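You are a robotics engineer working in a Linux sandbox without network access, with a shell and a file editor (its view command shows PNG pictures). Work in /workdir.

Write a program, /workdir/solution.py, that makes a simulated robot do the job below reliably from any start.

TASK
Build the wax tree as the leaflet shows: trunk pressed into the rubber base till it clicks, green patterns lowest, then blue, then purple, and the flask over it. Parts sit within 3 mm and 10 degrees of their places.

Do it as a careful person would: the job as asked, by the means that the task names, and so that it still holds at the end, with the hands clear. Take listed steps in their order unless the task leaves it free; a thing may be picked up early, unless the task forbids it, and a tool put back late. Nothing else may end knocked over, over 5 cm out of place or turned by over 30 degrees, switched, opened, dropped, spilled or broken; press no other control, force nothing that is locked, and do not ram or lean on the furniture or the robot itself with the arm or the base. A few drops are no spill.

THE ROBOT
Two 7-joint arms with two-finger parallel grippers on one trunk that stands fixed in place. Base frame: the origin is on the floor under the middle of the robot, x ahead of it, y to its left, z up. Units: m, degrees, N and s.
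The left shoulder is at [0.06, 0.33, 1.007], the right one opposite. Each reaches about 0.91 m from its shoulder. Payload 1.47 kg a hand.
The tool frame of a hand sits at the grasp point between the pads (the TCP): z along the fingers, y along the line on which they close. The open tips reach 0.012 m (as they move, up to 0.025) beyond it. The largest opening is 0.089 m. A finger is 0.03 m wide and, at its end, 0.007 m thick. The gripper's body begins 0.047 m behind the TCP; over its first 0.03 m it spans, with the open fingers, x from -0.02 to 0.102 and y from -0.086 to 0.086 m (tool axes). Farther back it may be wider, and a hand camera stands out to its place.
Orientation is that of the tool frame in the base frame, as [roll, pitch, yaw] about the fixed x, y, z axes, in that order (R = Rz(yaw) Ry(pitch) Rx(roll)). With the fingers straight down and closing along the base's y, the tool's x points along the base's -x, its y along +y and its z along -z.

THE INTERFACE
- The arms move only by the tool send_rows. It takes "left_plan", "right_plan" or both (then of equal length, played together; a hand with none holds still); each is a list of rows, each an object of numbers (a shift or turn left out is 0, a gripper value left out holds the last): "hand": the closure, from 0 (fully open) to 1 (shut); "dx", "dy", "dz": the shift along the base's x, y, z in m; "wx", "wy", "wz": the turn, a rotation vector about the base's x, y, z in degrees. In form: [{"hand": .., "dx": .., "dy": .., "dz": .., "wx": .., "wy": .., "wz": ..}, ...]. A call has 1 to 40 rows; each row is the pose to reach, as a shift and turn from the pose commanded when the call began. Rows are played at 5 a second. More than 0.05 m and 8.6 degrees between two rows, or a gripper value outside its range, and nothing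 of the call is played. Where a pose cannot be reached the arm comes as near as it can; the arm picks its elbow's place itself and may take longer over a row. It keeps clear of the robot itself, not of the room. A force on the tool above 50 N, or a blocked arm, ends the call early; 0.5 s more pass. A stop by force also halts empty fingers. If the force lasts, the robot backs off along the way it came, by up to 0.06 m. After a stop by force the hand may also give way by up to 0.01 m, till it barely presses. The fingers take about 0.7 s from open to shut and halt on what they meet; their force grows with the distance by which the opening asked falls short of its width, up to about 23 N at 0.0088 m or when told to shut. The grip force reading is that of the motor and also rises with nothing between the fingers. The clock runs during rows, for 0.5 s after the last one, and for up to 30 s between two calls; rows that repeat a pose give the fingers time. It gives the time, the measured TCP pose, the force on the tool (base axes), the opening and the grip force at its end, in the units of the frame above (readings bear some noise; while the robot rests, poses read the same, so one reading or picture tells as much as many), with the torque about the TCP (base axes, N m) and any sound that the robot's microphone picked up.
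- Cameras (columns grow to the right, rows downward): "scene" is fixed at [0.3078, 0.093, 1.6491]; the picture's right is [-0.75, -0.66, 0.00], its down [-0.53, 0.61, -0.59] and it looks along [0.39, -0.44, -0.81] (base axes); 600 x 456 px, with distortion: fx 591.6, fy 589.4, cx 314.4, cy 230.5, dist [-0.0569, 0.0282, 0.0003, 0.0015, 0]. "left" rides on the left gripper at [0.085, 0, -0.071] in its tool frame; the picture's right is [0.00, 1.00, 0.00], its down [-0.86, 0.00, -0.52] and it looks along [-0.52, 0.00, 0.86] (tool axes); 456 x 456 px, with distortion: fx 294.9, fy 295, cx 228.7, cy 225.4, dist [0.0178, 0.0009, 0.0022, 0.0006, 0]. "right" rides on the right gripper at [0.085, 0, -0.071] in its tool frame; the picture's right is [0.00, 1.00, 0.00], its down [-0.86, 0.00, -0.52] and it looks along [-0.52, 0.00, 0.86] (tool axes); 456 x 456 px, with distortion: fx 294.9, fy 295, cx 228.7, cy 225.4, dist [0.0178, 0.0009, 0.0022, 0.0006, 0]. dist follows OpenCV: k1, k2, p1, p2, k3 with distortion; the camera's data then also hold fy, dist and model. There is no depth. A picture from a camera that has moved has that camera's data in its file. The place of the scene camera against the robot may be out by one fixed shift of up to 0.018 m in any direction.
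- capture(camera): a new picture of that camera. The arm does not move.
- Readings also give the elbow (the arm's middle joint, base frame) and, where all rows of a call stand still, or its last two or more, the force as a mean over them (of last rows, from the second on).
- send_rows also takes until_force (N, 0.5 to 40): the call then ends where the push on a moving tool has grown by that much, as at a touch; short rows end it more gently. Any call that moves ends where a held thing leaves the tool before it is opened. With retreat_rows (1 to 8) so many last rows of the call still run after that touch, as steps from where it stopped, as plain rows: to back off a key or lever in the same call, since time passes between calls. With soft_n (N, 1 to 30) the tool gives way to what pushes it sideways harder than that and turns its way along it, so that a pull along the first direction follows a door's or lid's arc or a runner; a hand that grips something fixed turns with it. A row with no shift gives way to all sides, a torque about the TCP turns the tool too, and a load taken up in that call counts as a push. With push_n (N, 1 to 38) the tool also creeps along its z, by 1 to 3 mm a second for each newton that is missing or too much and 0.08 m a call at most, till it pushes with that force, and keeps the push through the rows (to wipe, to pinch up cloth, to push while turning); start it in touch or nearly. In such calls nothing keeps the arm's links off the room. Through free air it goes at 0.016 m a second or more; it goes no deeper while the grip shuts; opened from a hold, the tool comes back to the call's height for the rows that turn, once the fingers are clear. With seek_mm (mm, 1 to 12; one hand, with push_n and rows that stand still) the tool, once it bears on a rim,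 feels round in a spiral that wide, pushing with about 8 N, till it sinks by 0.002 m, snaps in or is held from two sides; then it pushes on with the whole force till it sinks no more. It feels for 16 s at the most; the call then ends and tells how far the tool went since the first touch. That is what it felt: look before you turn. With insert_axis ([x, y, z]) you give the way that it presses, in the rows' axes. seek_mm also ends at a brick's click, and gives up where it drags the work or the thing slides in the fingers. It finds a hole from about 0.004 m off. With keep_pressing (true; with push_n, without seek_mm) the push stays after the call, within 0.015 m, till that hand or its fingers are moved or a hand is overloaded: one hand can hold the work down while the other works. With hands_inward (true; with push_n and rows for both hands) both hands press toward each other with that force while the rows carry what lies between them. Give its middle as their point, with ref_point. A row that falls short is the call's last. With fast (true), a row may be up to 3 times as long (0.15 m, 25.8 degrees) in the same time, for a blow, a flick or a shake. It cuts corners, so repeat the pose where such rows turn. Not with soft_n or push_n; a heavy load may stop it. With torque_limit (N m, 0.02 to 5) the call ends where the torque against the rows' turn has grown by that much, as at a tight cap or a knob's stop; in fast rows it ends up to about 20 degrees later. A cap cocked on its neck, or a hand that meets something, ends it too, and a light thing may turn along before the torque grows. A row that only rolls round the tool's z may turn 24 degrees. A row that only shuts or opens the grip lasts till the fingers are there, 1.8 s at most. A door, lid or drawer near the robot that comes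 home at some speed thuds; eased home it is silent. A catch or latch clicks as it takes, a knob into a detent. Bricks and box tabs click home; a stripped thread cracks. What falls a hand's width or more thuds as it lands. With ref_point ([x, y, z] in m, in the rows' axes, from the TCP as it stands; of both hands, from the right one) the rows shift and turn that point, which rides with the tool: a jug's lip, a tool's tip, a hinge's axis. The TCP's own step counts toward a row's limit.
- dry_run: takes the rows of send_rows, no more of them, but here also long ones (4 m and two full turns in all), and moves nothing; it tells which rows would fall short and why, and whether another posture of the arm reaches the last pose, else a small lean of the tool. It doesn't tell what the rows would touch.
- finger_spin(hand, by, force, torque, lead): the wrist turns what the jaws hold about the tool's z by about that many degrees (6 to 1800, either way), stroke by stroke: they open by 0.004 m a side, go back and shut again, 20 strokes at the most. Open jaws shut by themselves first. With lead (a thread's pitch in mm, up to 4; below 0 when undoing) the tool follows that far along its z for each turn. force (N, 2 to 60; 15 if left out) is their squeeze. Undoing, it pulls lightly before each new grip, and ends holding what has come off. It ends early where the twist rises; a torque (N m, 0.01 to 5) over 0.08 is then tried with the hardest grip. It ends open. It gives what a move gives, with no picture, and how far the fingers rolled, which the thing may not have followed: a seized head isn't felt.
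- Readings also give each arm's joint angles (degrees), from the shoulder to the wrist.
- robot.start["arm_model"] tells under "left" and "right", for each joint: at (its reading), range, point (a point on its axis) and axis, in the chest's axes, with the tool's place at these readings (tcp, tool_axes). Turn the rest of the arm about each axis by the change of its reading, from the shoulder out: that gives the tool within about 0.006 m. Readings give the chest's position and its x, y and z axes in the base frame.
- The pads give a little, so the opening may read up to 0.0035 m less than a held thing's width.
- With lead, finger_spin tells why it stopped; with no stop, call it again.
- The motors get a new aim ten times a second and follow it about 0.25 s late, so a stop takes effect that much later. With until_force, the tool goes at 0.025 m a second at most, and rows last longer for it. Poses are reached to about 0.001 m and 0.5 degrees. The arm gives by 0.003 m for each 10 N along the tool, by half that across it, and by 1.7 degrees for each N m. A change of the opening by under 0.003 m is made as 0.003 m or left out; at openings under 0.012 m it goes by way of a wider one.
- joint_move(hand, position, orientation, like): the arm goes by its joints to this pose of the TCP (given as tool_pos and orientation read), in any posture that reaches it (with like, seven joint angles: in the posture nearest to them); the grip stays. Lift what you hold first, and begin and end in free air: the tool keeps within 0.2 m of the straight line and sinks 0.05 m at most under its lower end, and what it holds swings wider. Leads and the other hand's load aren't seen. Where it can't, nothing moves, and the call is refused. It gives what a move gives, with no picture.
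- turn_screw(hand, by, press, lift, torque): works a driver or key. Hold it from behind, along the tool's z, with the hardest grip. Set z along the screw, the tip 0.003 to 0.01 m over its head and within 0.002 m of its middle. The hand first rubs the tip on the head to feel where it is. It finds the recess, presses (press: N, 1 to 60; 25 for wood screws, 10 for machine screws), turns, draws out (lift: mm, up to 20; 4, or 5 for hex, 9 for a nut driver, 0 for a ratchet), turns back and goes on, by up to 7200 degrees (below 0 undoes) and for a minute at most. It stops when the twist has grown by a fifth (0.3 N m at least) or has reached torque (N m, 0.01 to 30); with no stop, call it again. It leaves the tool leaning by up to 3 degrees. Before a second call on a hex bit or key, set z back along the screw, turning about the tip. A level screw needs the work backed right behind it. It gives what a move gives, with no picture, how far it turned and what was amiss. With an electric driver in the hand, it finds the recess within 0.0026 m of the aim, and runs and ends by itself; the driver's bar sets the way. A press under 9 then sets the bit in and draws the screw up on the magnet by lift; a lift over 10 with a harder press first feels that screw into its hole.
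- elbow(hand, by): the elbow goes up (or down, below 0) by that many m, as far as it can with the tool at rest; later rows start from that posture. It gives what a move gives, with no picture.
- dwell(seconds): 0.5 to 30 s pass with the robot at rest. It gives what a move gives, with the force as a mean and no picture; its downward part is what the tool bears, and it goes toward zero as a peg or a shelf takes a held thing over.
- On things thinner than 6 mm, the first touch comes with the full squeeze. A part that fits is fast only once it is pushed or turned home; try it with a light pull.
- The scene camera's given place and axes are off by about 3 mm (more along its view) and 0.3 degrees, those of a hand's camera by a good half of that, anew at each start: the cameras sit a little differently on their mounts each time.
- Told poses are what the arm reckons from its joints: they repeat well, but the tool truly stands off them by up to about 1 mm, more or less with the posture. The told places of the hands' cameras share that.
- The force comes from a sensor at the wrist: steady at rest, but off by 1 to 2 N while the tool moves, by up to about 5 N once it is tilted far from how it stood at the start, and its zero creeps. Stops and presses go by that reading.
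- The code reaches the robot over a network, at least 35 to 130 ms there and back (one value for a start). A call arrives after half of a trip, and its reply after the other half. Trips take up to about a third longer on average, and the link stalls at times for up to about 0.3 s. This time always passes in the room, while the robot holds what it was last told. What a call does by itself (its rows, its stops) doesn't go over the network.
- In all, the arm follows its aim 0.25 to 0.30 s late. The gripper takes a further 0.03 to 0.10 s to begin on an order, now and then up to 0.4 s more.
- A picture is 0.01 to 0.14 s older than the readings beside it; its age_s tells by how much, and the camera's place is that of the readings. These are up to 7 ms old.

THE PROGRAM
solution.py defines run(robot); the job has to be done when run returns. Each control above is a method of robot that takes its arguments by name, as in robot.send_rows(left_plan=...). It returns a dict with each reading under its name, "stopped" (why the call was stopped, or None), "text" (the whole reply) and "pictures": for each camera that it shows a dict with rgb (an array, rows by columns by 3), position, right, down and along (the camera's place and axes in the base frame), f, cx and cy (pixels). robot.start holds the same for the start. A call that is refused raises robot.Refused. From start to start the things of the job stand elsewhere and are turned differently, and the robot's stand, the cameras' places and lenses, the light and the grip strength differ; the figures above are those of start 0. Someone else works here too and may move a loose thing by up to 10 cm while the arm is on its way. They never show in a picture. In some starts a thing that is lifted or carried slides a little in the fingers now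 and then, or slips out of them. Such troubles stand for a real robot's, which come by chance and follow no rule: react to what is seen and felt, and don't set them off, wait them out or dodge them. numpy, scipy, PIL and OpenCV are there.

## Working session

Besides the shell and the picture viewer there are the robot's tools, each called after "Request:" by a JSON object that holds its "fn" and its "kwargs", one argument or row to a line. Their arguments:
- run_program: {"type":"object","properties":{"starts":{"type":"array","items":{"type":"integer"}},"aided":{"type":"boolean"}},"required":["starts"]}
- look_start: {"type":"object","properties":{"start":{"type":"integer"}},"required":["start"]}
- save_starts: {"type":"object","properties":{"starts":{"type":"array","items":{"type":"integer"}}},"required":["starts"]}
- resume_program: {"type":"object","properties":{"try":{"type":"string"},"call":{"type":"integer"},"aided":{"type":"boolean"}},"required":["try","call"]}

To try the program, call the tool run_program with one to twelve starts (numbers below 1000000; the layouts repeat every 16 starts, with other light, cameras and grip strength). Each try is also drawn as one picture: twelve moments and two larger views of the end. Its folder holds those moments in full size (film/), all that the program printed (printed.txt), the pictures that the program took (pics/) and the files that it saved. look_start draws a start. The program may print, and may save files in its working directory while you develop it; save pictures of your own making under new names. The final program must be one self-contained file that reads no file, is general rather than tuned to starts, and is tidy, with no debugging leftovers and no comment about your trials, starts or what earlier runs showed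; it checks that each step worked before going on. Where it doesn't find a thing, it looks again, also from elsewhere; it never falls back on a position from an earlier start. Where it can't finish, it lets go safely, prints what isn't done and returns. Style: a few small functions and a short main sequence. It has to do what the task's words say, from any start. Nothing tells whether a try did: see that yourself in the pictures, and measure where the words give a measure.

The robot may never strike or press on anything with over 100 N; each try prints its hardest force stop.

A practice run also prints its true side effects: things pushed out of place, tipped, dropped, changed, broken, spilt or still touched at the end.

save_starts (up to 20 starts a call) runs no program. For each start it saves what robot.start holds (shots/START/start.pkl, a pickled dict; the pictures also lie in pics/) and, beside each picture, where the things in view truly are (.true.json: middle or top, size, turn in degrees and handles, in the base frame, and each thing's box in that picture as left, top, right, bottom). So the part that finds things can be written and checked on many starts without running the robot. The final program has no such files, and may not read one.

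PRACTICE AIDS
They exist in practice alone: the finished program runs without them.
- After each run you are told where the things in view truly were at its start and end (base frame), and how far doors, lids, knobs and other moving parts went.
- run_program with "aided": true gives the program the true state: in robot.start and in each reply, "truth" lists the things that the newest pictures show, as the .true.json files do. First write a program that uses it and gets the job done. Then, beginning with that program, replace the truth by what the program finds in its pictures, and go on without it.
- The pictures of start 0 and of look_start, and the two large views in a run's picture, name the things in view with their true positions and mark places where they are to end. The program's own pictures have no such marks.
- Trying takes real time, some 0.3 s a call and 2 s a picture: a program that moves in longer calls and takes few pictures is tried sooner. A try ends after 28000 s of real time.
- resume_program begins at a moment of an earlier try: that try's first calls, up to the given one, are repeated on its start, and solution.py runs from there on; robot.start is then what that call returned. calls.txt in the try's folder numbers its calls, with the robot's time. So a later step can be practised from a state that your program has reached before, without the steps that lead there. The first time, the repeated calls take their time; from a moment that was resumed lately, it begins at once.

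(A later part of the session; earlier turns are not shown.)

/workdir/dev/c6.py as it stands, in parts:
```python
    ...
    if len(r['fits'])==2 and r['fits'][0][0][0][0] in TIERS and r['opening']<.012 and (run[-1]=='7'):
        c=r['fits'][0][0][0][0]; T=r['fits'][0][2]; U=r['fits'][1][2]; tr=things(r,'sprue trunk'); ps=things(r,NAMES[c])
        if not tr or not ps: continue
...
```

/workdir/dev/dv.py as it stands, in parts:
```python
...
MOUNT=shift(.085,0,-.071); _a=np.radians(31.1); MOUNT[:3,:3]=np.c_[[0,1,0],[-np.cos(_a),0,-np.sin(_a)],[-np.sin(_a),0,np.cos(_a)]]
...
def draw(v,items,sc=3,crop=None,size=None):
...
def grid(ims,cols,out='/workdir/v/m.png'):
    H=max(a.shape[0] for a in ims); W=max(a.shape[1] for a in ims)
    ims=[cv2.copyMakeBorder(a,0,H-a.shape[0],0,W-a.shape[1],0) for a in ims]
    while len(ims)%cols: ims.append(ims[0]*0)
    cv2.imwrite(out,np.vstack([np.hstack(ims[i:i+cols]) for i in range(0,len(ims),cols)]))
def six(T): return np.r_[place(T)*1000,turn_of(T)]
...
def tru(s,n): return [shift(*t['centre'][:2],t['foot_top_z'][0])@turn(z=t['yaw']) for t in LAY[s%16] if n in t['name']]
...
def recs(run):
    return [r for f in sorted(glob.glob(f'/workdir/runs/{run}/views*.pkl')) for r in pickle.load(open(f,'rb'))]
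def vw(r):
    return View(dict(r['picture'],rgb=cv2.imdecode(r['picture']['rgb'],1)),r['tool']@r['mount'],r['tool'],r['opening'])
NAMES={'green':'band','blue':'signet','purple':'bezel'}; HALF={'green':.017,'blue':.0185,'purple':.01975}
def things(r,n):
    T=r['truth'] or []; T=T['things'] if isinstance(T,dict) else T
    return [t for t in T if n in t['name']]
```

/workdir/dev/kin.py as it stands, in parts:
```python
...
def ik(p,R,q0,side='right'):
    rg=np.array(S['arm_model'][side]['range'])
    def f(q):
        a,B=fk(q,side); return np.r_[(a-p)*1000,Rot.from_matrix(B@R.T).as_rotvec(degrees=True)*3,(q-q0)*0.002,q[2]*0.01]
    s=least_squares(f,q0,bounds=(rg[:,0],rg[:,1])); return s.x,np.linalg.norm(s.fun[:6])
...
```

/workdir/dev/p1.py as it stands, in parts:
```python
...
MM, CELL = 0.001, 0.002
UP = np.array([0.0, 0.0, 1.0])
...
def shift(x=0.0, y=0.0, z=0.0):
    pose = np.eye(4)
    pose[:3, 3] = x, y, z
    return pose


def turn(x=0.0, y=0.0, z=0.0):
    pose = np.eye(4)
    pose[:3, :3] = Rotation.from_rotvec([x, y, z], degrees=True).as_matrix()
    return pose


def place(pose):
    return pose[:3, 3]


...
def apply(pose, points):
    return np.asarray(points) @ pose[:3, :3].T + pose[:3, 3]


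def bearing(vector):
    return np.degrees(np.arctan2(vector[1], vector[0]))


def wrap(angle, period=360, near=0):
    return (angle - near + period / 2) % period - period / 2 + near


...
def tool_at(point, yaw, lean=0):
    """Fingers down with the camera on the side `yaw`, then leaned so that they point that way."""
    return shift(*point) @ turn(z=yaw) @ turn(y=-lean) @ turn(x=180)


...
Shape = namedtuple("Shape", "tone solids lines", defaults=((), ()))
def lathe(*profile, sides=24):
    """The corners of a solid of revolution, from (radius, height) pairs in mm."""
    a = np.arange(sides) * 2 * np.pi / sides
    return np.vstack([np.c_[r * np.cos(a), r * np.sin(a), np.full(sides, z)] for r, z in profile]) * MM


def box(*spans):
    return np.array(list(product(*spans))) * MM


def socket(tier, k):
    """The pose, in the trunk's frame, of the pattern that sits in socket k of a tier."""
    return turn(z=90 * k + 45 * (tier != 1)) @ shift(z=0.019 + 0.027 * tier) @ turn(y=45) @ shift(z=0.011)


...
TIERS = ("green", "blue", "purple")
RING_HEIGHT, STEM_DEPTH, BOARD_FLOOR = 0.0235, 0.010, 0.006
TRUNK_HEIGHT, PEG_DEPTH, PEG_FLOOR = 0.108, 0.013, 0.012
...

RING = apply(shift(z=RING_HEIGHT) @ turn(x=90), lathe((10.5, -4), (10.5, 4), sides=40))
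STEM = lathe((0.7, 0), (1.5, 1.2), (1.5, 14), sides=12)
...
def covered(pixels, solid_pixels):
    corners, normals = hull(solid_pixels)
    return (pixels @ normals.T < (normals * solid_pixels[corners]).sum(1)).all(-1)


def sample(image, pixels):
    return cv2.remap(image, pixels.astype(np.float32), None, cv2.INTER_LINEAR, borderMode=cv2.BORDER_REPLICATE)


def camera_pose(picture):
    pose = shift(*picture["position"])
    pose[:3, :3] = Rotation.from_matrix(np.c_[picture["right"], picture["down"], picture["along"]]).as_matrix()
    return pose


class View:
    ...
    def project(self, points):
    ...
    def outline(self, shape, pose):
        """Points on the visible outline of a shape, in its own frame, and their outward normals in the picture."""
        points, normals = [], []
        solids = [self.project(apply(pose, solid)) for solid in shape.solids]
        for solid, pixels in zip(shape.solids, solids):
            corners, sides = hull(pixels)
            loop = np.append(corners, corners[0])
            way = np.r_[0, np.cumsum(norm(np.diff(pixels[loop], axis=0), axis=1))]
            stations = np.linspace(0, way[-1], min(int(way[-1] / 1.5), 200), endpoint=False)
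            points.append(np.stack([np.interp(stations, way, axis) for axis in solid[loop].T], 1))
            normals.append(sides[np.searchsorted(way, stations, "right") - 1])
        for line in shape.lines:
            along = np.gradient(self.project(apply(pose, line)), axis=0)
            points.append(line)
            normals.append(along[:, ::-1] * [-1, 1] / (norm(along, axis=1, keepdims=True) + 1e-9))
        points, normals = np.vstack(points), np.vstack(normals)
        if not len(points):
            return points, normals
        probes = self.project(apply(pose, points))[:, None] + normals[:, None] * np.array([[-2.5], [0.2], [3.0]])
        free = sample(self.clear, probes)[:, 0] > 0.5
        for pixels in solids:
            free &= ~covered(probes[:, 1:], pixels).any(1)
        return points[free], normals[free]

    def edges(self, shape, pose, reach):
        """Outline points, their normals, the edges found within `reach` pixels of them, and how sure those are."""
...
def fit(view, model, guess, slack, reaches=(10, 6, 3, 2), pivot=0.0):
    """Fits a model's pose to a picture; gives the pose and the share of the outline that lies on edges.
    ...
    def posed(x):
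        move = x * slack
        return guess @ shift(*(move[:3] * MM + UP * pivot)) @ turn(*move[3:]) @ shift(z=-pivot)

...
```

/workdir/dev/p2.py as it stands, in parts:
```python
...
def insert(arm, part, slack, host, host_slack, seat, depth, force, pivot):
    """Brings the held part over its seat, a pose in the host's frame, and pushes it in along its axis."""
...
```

```bash
cd /workdir/dev; cat > c7.py <<'E'
from dv import *
RUNS=sys.argv[1:]
def model(c,p,stem):
    R,w,H,tip=p[:4]
    ring=apply(shift(z=H*MM)@turn(x=90),lathe((R,-w),(R,w),sides=40)); S=[ring]
    if stem: S.append(lathe((0.7,tip),(p[4],tip+1.2),(p[4],14),sides=12))
    if c=='blue': S.append(box((-p[5],p[5]),(-p[6],p[6]),(p[7],p[8])))
    if c=='purple': S.append(lathe((p[5],34),(p[6],p[7]),(p[9],p[8])))
    return [Shape(c,S)]
P0={'green':[10.25,4,23.5,0,1.5],'blue':[10.25,4,23.5,0,1.5,5.5,5,33,37],'purple':[10.25,4,23.5,0,1.5,2.5,4.8,38.5,39.5,4]}
for c in TIERS:
    obs=[]
    for run in RUNS:
        for r in recs(run):
            F=r['fits']
            if len(F)==1 and F[0][0][0][0] in TIERS and r['tool'][2,3]<.9:
                v=vw(r); c0=F[0][0][0][0]; m=apply(F[0][2],UP*.028); off=min((m-t['centre'] for t in things(r,NAMES[c0])),key=norm,default=None)
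                if off is None or norm(off[:2])>.005: continue
                for t in things(r,NAMES[c]):
                    g=shift(*(t['centre'][:2]+off[:2]),.746)@turn(z=t['yaw']); px=v.project(apply(g,UP*.025))
                    if t['tilt']==0 and 40<px[0]<416 and 40<px[1]<250: obs.append([v,g,np.array([3,3,.5,.3,.3,1]),0])
            if len(F)==2 and F[0][0][0][0]==c and r['opening']<.012:
                tr=things(r,'sprue trunk'); ps=things(r,NAMES[c]); T=F[0][2]; U=F[1][2]
                if not tr or not ps: continue
                p=min(ps,key=lambda p:norm(p['centre']-apply(T,UP*HALF[c]))); off=apply(U,UP*.054)-tr[0]['centre']
                g=shift(*(p['centre']+off))@turn(z=bearing(T[:,2]))@turn(y=p['tilt'])@shift(z=-HALF[c])
                if .0165<norm((place(g)-place(U))[:2])<.04: obs.append([vw(r),g,np.array([.5,.5,.5,1.5,.4,1.5]),1])
    p=np.array(P0[c],float); n=len(p); sig=np.array([1,1,1,.5,.3,2,1,2,1,1][:n]); X=[np.zeros(6) for o in obs]
    for it in range(6):
        A=np.diag(1/sig**2); b=-(p-P0[c])/sig**2; Q=[]
        for k,(v,g,sl,stem) in enumerate(obs):
            M=model(c,p,stem); posed=lambda x:g@shift(*(x[:3]*sl[:3]*MM+UP*HALF[c]))@turn(*x[3:]*sl[3:])@shift(z=-HALF[c])
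            x=X[k]; Pn,N,E,s=v.edges(M[0],posed(x),[6,4,3,2,2,2][it])
            if len(Pn)<20: continue
            own=np.argmin([abs(((v.project(apply(posed(x),S))@N.T).max(0)-(v.project(apply(posed(x),Pn))*N).sum(1)))+1e3*np.maximum(np.maximum(S.min(0)-Pn,Pn-S.max(0)).max(1),0) for S in M[0].solids],0)
            def f(p,x): return np.array([(v.project(apply(posed(x),S))@N.T).max(0) for S in model(c,p,stem)[0].solids])[own,np.arange(len(own))]-(E*N).sum(1)
            def f2(x): return ((v.project(apply(posed(x),Pn))-E)*N).sum(1)
            r0=f2(x); Jp=np.stack([(f(p+e*.02,x)-f(p-e*.02,x))/.04 for e in np.eye(n)],1); Jx=np.stack([(f2(x+e*.01)-r0)/.01 for e in np.eye(6)],1)
            w=s/(1+(r0/[3,2,1,.6,.5,.5][it])**2)*2; Hx=(Jx.T*w)@Jx+np.eye(6); C=(Jp.T*w)@Jx; gx=-(Jx.T*w)@r0-x
            A+=(Jp.T*w)@Jp-C@np.linalg.solve(Hx,C.T); b+=-(Jp.T*w)@r0-C@np.linalg.solve(Hx,gx); Q.append((k,Hx,C,gx,np.median(abs(r0))))
        dp=np.linalg.solve(A,b)*(it>0); p+=dp
        for k,Hx,C,gx,_ in Q: X[k]=X[k]+np.linalg.solve(Hx,gx-C.T@dp)
    print(c,len(obs),sum(o[3] for o in obs),p,'+-',np.sqrt(np.diag(inv(A))),np.mean([q[4] for q in Q]).round(2))
    for st in (0,1): Y=np.array([x*o[2] for x,o in zip(X,obs) if o[3]==st]); print('   ',Y.mean(0),Y.std(0))
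E
time python c7.py 010_start1 010_start4 010_start7
```

```text
green 52 30 [10.14  3.79 24.08  0.76  1.94] +- [0.02 0.01 0.13 0.17 0.02] 0.41
    [-1.79 -0.02  0.38  0.02 -0.01 -0.1 ] [0.53 0.33 0.4  0.36 0.01 0.34]
    [ 0.17  0.19 -0.24 -0.33  0.01  0.39] [0.31 0.47 0.28 0.68 0.17 0.72]
blue 87 39 [10.25  3.77 24.47  0.62  2.    6.15  5.03 33.69 36.48] +- [0.02 0.01 0.12 0.15 0.02 0.02 0.01 0.14 0.11] 0.29
    [-1.07  0.36 -0.16  0.09 -0.02  0.08] [0.58 0.48 0.49 0.16 0.07 0.49]
    [-0.03  0.14  0.22  0.01  0.06  0.43] [0.33 0.43 0.34 0.6  0.18 1.29]
purple 57 14 [10.23  3.72 24.19 -0.06  2.    3.48  5.06 38.87 39.97  3.75] +- [0.02 0.01 0.14 0.16 0.02 0.08 0.02 0.13 0.2  0.26] 0.29
    [-0.56  0.36 -0.03  0.03 -0.02  0.33] [0.88 0.35 0.26 0.11 0.07 0.59]
    [-0.01  0.25  0.1  -0.35  0.04  0.03] [0.14 0.37 0.33 0.78 0.07 0.99]
real	0m13.982s
user	0m12.884s
sys	0m0.737s
```

```bash
cd /workdir/dev; sed -i 's/lathe((R,-w),(R,w),sides=40)/lathe((R-p[-1],-w),(R,p[-1]-w),(R,w-p[-1]),(R-p[-1],w),sides=40)/; s/lathe((0.7,tip),(p\[4\],tip+1.2)/lathe((1.2+tip,0),(p[4],.8)/; s/^for c in TIERS:/for c in TIERS:\n    P0[c]=P0[c]+[.5]; P0[c][2]=24.2; P0[c][4]=2/; s/\[1,1,1,.5,.3,2,1,2,1,1\]/[1,1,1,.5,.3,2,1,2,1,1,1]/' c7.py; python c7.py 010_start1 010_start4 010_start7
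```

```text
green 52 30 [10.22  3.88 23.39  0.    1.91  0.8 ] +- [0.01 0.01 0.07 0.5  0.02 0.03] 0.37
    [-1.47 -0.01  0.39  0.01 -0.01 -0.12] [0.65 0.31 0.47 0.31 0.01 0.3 ]
    [ 0.53  0.2  -0.   -0.35 -0.06  0.41] [0.31 0.47 0.26 0.69 0.14 0.85]
blue 87 39 [10.39  3.86 24.02  0.    1.98  6.21  5.06 33.12 35.88  0.61] +- [0.01 0.01 0.07 0.5  0.02 0.02 0.01 0.11 0.06 0.03] 0.26
    [-0.85  0.46 -0.16  0.06 -0.02 -0.19] [0.72 0.52 0.35 0.12 0.05 0.41]
    [ 0.31  0.15  0.45 -0.   -0.    0.39] [0.31 0.42 0.34 0.6  0.16 1.31]
purple 57 14 [10.36  3.95 24.06  0.05  2.01  3.64  5.05 38.66 39.58  3.97  0.85] +- [0.02 0.01 0.09 0.15 0.02 0.06 0.02 0.09 0.17 0.25 0.03] 0.23
    [-0.39  0.43 -0.03  0.01  0.01 -0.22] [0.85 0.37 0.32 0.09 0.09 0.54]
    [ 0.14  0.27  0.28 -0.48  0.01 -0.26] [0.16 0.4  0.29 0.66 0.07 1.02]
```

```bash
cd /workdir/dev; python - <<'E'
s=open('p1.py').read()
old=s[s.index("RING = apply("):s.index("TUBES = ")]
new='''STEM = lathe((1.2, 0), (2, 0.8), (2, 14), sides=12)
BODIES = {"green": [ring(10.22)],
          "blue": [ring(10.38), box((-6.2, 6.2), (-5.05, 5.05), (33.1, 35.9))],
          "purple": [ring(10.36), lathe((3.6, 34), (5.05, 38.6), (4, 39.5))]}
PLANTED = {colour: [Shape(colour, body)] for colour, body in BODIES.items()}
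PATTERN = {colour: [Shape(colour, body + [STEM])] for colour, body in BODIES.items()}
'''
s=s.replace(old,new).replace("0.0235, 0.010, 0.006","0.024, 0.010, 0.006")
s=s.replace('''def socket(tier, k):''','''def ring(radius):
    band = lathe((radius - 0.75, -3.9), (radius, -3.15), (radius, 3.15), (radius - 0.75, 3.9), sides=40)
    return apply(shift(z=RING_HEIGHT) @ turn(x=90), band)


def socket(tier, k):''')
open('p1.py','w').write(s)
E
cat > c8.py <<'E'
from dv import *
for sl in ([4,1,4,2,10,2],):
 for c in TIERS:
  for run in sys.argv[1:]:
    out=[]
    for i,r in enumerate(recs(run)):
      F=r['fits']
      if len(F)==2 and F[0][0][0][0]==c and r['opening']<.012:
        T=F[0][2]; U=F[1][2]; tr=things(r,'sprue trunk'); ps=things(r,NAMES[c])
        if not tr or not ps or not .0165<norm((place(T)-place(U))[:2])<.04: continue
        v=vw(r); T,q=fit(v,PATTERN[c],T,sl,pivot=RING_HEIGHT)
        off=apply(U,UP*.054)-tr[0]['centre']; mine=apply(T,UP*HALF[c]); p=min(ps,key=lambda p:norm(p['centre']-mine))
        g=shift(*(p['centre']+off))@turn(z=bearing(T[:,2]))@turn(y=p['tilt'])@shift(z=-HALF[c])
        out.append(np.r_[six(inv(g)@T),q])
    if out: print(c,run,len(out),np.mean(out,0),np.std(out,0))
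E
python c8.py 010_start1 010_start4 010_start7
python - <<'E'
import sys; sys.path.insert(0,'/workdir/dev')
from dv import *
for run in ['010_start7']:
  for i,r in enumerate(recs(run)):
    tr=things(r,'sprue trunk')
    if tr and (r['opening']>.08 or i in(13,22,28,35)) and 8<i<40:
        c=np.array(tr[0]['centre']); print(i,r['opening'],tr[0]['yaw'],[(p['name'][4:6],round(wrap(p['yaw']-tr[0]['yaw'],45)),p['tilt'],round(wrap(bearing(p['centre']-c)-tr[0]['yaw'],45))) for p in things(r,'pattern') if norm((p['centre']-c)[:2])<.04])
E
```

```text
green 010_start1 10 [ 4.91 -0.18 -5.89  0.01  1.48  0.02  0.73] [2.01 0.57 2.16 0.02 2.08 0.78 0.06]
green 010_start4 11 [ 2.28  0.6  -1.69 -0.   -2.08  0.28  0.8 ] [1.01 0.24 1.18 0.02 1.37 0.78 0.02]
green 010_start7 8 [ 2.46  0.15 -2.44 -0.   -0.27  0.12  0.74] [1.38 0.21 1.53 0.   0.81 0.3  0.05]
blue 010_start1 17 [ 1.38 -0.2  -1.34 -0.    1.65 -0.29  0.83] [1.31 0.45 2.03 0.02 1.16 1.   0.04]
blue 010_start4 12 [ 0.54  0.61  1.1  -0.02 -1.51  1.67  0.9 ] [0.53 0.4  0.52 0.02 1.04 0.63 0.06]
blue 010_start7 10 [ 0.02  0.22  0.96 -0.   -0.59  0.17  0.86] [1.33 0.39 1.61 0.01 0.93 0.77 0.07]
purple 010_start1 8 [-0.06  0.09  0.64 -0.    0.08 -0.95  0.79] [4.38 0.5  3.55 0.02 1.81 1.35 0.1 ]
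purple 010_start4 3 [ 5.48  0.76 -3.95  0.    1.19 -0.01  0.8 ] [3.53 0.36 3.05 0.01 0.62 0.79 0.02]
purple 010_start7 3 [ 2.6   0.46 -1.79 -0.02  1.01 -1.86  0.76] [3.37 0.35 2.71 0.   0.19 0.45 0.03]
9 0.0888 -61.0 []
13 0.008 -61.0 [('ba', -1, 43, 2)]
14 0.0888 -61.0 [('ba', -1, 50, 0)]
22 0.008 150.0 [('ba', 0, 42, -1), ('ba', 11, 50, 2)]
23 0.0888 150.0 [('ba', 6, 50, 1), ('ba', 10, 48, -1)]
24 0.0888 150.0 [('ba', 6, 50, 1), ('ba', 10, 48, -1)]
28 0.008 150.0 [('ba', 6, 49, 2), ('ba', 0, 42, -1), ('ba', 11, 50, 2)]
29 0.0888 150.0 [('ba', 6, 49, 2), ('ba', -1, 50, 1), ('ba', 11, 50, 2)]
35 0.008 -30.0 [('ba', 9, 50, 2), ('ba', 0, 43, 2), ('ba', -11, 50, -1), ('ba', 11, 48, -2)]
36 0.0884 -30.0 [('ba', 7, 49, -1), ('ba', 11, 49, 1), ('ba', -11, 50, -1), ('ba', 10, 50, 1)]
37 0.0884 -30.0 [('ba', 7, 49, -1), ('ba', 11, 49, 1), ('ba', -11, 50, -1), ('ba', 10, 50, 1)]
```

```bash
cd /workdir/dev; cat > c9.py <<'E'
from dv import *
ims=[]
for run,ids in [('010_start1',0),('010_start4',0)]:
  for c in TIERS:
    for i,r in enumerate(recs(run)):
      F=r['fits']
      if len(F)==2 and F[0][0][0][0]==c and r['opening']<.012:
        T=F[0][2]; U=F[1][2]; tr=things(r,'sprue trunk'); ps=things(r,NAMES[c]); v=vw(r)
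        if not tr or not ps: continue
        off=apply(U,UP*.054)-tr[0]['centre']; mine=apply(T,UP*HALF[c]); p=min(ps,key=lambda p:norm(p['centre']-mine))
        g=shift(*(p['centre']+off))@turn(z=bearing(T[:,2]))@turn(y=p['tilt'])@shift(z=-HALF[c])
        T,q=fit(v,PATTERN[c],g,[.5,.5,.1,1,1,1],pivot=RING_HEIGHT)
        a=draw(v,[],6,(203,200,253,330)).copy(); P,N,E,s=v.edges(PATTERN[c][0],T,2)
        for e,k,p in zip(E,s,v.project(apply(T,P))):
            cv2.circle(a,tuple(((p-[203,200]+.5)*6).astype(int).tolist()),1,(255,255,255),-1); cv2.circle(a,tuple(((e-[203,200]+.5)*6).astype(int).tolist()),1,(0,255,255) if k>.5 else (0,0,255),-1)
        ims.append(a); break
grid(ims,6)
E
python c9.py
```

```text
(no output)
```

View /workdir/v/m.png

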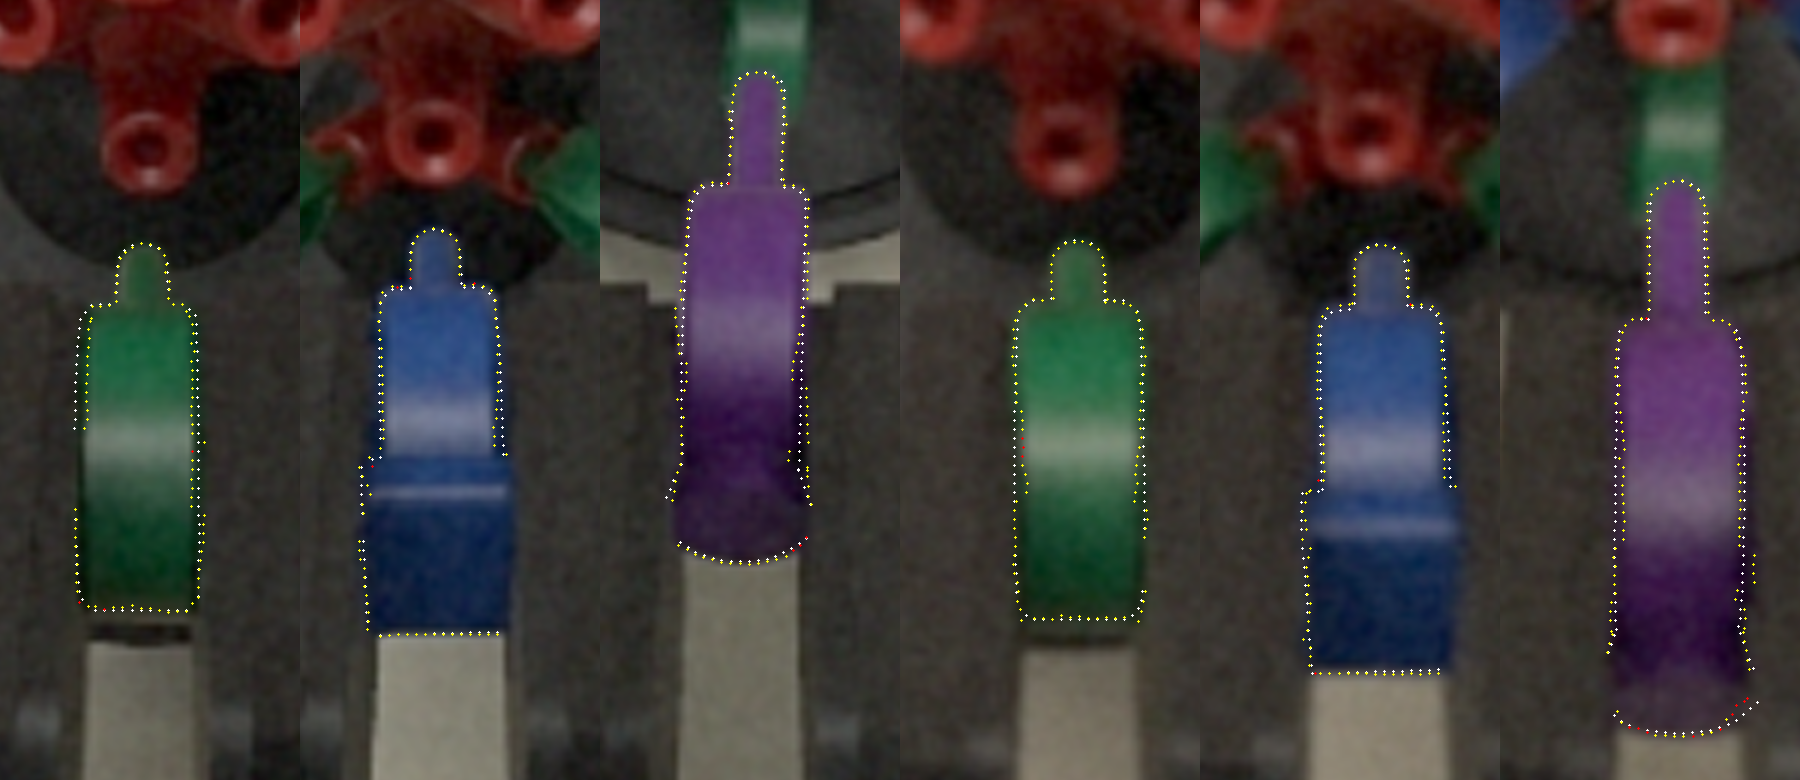

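```bash
cd /workdir/dev; python - <<'E'
s=open('p1.py').read()
s=s.replace('''np.array([[-2.5], [0.2], [3.0]])
        free = sample(self.clear, probes)[:, 0] > 0.5
        for pixels in solids:
            free &= ~covered(probes[:, 1:], pixels).any(1)''','''np.array([[0.2], [3.0], [5.0]])
        free = sample(self.clear, probes).min(1) > 0.5
        for pixels in solids:
            free &= ~covered(probes[:, :2], pixels).any(1)''')
open('p1.py','w').write(s)
E
python c8.py 010_start1 010_start4 010_start7; sed -n '/^c370 /,/^c409 /p' ../runs/010_start1/log.txt | grep -v "red+" | sed -E 's/ +/ /g' | cut -c1-150 | head -14
```

```text
green 010_start1 10 [ 1.91 -0.46 -1.33 -0.01 -1.47  0.8   0.9 ] [0.79 0.61 0.78 0.02 1.83 0.98 0.09]
green 010_start4 11 [ 2.08  0.54 -1.38  0.01 -2.17 -0.17  0.92] [0.69 0.3  0.71 0.01 1.29 0.61 0.06]
green 010_start7 8 [ 1.62  0.03 -1.16  0.   -1.33 -0.31  0.93] [1.31 0.31 1.5  0.01 0.87 0.64 0.04]
blue 010_start1 17 [-0.57 -0.18  1.79 -0.   -0.9   0.3   0.94] [0.78 0.41 1.22 0.01 0.44 0.85 0.03]
blue 010_start4 12 [-0.26  0.41  2.37 -0.01 -2.4   0.38  0.96] [0.54 0.4  0.7  0.03 1.11 0.93 0.03]
blue 010_start7 10 [-0.67  0.1   2.05  0.01 -1.43 -0.08  0.93] [0.97 0.39 1.29 0.02 1.05 0.92 0.02]
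purple 010_start1 8 [-0.82 -0.06  1.34 -0.01 -0.92  0.27  0.91] [4.9  0.55 3.87 0.02 0.6  1.95 0.08]
purple 010_start4 3 [ 5.12  0.76 -3.69  0.01  0.93  0.67  0.84] [3.91 0.29 3.41 0.01 1.09 1.06 0.05]
purple 010_start7 3 [ 2.66  0.34 -1.83 -0.02  0.64 -0.54  0.89] [3.86 0.27 3.14 0.02 1.18 1.17 0.05]
c370 mv [ 687.3 -387.7 927. ] yaw 0 err [ 0.03 0.75 -0.14 -0.04 0. 0.09] f [-0.8 0.4 0.6] w 0.017 [-14 18 8 110 0 27 -6]
c371 mv [ 687.3 -387.7 927. ] yaw 0 err [-0.19 0.35 0.09 -0.04 0. 0.09] f [-0.8 0.4 0.5] w 0.017 [-14 18 8 110 0 27 -6]
c374 mv [ 687.3 -387.7 1000. ] yaw 0 err [-0.03 -0.65 -0.01 -0.04 0. 0.09] f [-0.7 0.4 0.6] w 0.0888 [-14 13 8 104 1 38 -6]
c376 fit v84 purple q 0.85 at [ 699.5 -150.1 746. ] yaw 77.4 tilt 0.0 d [-0.47 -2.09 -0.03 0. 0. 77.41]
c378 mv [ 700.5 -145.8 925. ] yaw 77 err [-5.81 -2.77 -5.55 -0.39 2.06 3.26] f [-0.7 0.7 -0.2] w 0.0248 [ 19 64 15 24 -28 103 -52]
c379 mv [ 700.5 -145.8 820.2] yaw 77 err [-5.67 -3.46 -6.21 -0.36 2.06 3.35] f [-0.8 0.6 0.2] w 0.0248 [ 16 59 12 51 -25 83 -46]
c380 fit v85 purple q 0.92 at [ 696.2 -155.1 745.6] yaw 80.4 tilt 7.3 d [-5.66 2.18 -0.34 -0.04 7.31 2.93]
c381 mv [ 697.5 -147.9 811.7] yaw 80 err [-6.02 -3.02 -6.43 -0.38 2.06 3.29] f [-0.8 0.7 0.2] w 0.0248 [ 15 57 12 56 -26 79 -47]
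c382 mv [ 697.5 -147.9 789.7] yaw 80 {'until_force': 6} err [-5.75 -3.15 -6.21 -0.37 1.96 3.29] f [-0.8 0.6 0.4] w 0.0248 [ 15 58 12 57 -26 77 -46]
c384 mv [ 697.5 -147.9 805.7] yaw 80 err [-5.74 -3.18 -6.75 -0.38 2.06 3.29] f [-0.9 0.6 0.2] w 0.0096 [ 15 57 12 56 -26 78 -47]
c385 mv [ 697.5 -147.9 925. ] yaw 80 err [-5.83 -3.58 -6.82 -0.37 1.96 3.29] f [-0.8 0.7 0.3] w 0.0096 [ 18 56 11 39 -24 96 -52]
c386 mv [ 688.8 -446.1 925. ] yaw 63 err [-0.62 -1.76 -9.35 -0.75 2.13 3.28] f [-0.6 0.5 0.9] w 0.0096 [-36 32 22 86 18 59 -85]
c387 mv [ 688.8 -446.1 891. ] yaw 63 err [-0.24 -2.75 -8.73 -0.6 2.03 3.19] f [-0.5 0.8 0.9] w 0.0096 [-35 34 21 89 18 55 -87]
c388 fit v86 purple q 0.72 at [ 704.4 -416.7 861.2] yaw -121.3 tilt 47.9 d [ 0.17 1.34 -0.68 2.06 0.76 0. ]
```

```bash
cd /workdir/dev; cat > k1.py <<'E'
from dv import *
from kin import ik
SH=np.array([.06,-.33])
def margin(T):
    "how far outward (mm) the pose may shift and still be reached"
    u=np.r_[place(T)[:2]-SH,0]; u/=norm(u); q,e=ik(place(T)+u*.2,T[:3,:3],np.array([bearing(u),50,0,40,0,70,-bearing(T[:,0])*.9]))
    lo,hi=-.1,.2
    for _ in range(6):
        m=(lo+hi)/2; q,e=ik(place(T)+u*m,T[:3,:3],np.array([bearing(u),50,0,50,0,70,-bearing(T[:,0])*.9]))
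        lo,hi=(m,hi) if e<.3 else (lo,m)
    return round(lo*1000)
print('base D',[round(norm(place(tru(s,'base')[0])[:2]-SH),3) for s in range(16)])
P=sorted([(norm(place(g)[:2]-SH),s,g) for s in range(16) for g in tru(s,'bezel')],key=lambda a:-a[0])[:4]
for d,s,g in P:
    print('pick',s,round(d,3),round(bearing(g[:,0])),[[margin(shift(z=h)@tool_at(apply(g,UP*.024),wrap(bearing(g[:,0]),180,90),l)@shift(-.003,0,-.021)) for h in(.03,.135)] for l in (0,-10,-20)])
for l in (45,35,25):
    T=tool_at((.06+.685,-.33-.0245,.8495),90,l)@shift(-.003,0,-.021); print('ins',l,margin(shift(0,-.02,.02)@T),margin(shift(0,-.02,.925-T[2,3])@T))
E
python k1.py
```

```text
base D [np.float64(0.612), np.float64(0.647), np.float64(0.649), np.float64(0.605), np.float64(0.63), np.float64(0.634), np.float64(0.606), np.float64(0.622), np.float64(0.672), np.float64(0.612), np.float64(0.628), np.float64(0.648), np.float64(0.612), np.float64(0.685), np.float64(0.612), np.float64(0.644)]
pick 9 0.742 -98 [[-20, -39], [-44, -62], [-72, -91]]
pick 11 0.731 -108 [[-11, -30], [-39, -62], [-72, -91]]
pick 6 0.731 -98 [[-11, -30], [-34, -53], [-58, -77]]
pick 15 0.727 -94 [[-6, -25], [-25, -44], [-48, -67]]
ins 45 -6 -11
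ins 35 3 -6
ins 25 8 3
```

```bash
cd /workdir/dev; cat > c10.py <<'E'
from dv import *
Y=[];X=[]
for run in ['010_start1','010_start4','010_start7']:
    R=recs(run); prev=None
    for r in R[:66]:
        F=r['fits']
        if len(F)==2 and F[0][0][0][0] in TIERS and r['opening']<.012:
            cur=(place(F[1][2]),place(r['aim'])-place(r['tool']),place(camera_pose(r['picture'])@inv(MOUNT))-place(r['tool']))
            if prev is not None:
                for k in range(2): Y.append((cur[0]-prev[0])[k]*1000); X.append([(cur[j]-prev[j])[k]*1000 for j in (1,2)])
            prev=cur
        else: prev=None
X=np.array(X);Y=np.array(Y); k=abs(Y)<1.5; X=X[k];Y=Y[k]; w=np.linalg.lstsq(X,-Y,rcond=None)[0]; print(len(Y),w,[np.std(Y+X@a)/2**.5 for a in ([0,0],[1,0],[0,1],w)])
for s in range(16):
    b=place(tru(s,'base')[0]); P=tru(s,'pattern'); c=np.mean([place(p) for p in P],0); B=shift(*c)@turn(z=bearing(P[0][:,0])); u=(np.array([.06,-.33,b[2]])-b); D=norm(u); u/=D
    gap=lambda p:round(1000*(norm(np.maximum(abs(apply(inv(B),p)[:2])-[.09,.0675],0))-.058))
    print(s,len(P),round(D,3),gap(b),gap(b+.03*u),end=' | ')
E
python c10.py
```

```text
130 [0.16 0.42] [np.float64(0.27529756540852324), np.float64(0.3397272946009097), np.float64(0.2770703074820474), np.float64(0.2613728006919093)]
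0 12 0.612 33 32 | 1 12 0.647 18 17 | 2 12 0.649 73 61 | 3 12 0.605 58 54 | 4 12 0.63 71 70 | 5 12 0.634 94 91 | 6 12 0.606 67 69 | 7 13 0.622 113 112 | 8 12 0.672 48 43 | 9 12 0.612 137 138 | 10 12 0.628 71 76 | 11 12 0.648 128 128 | 12 13 0.612 77 67 | 13 12 0.685 55 51 | 14 12 0.612 67 72 | 15 12 0.644 96 96 | 
```

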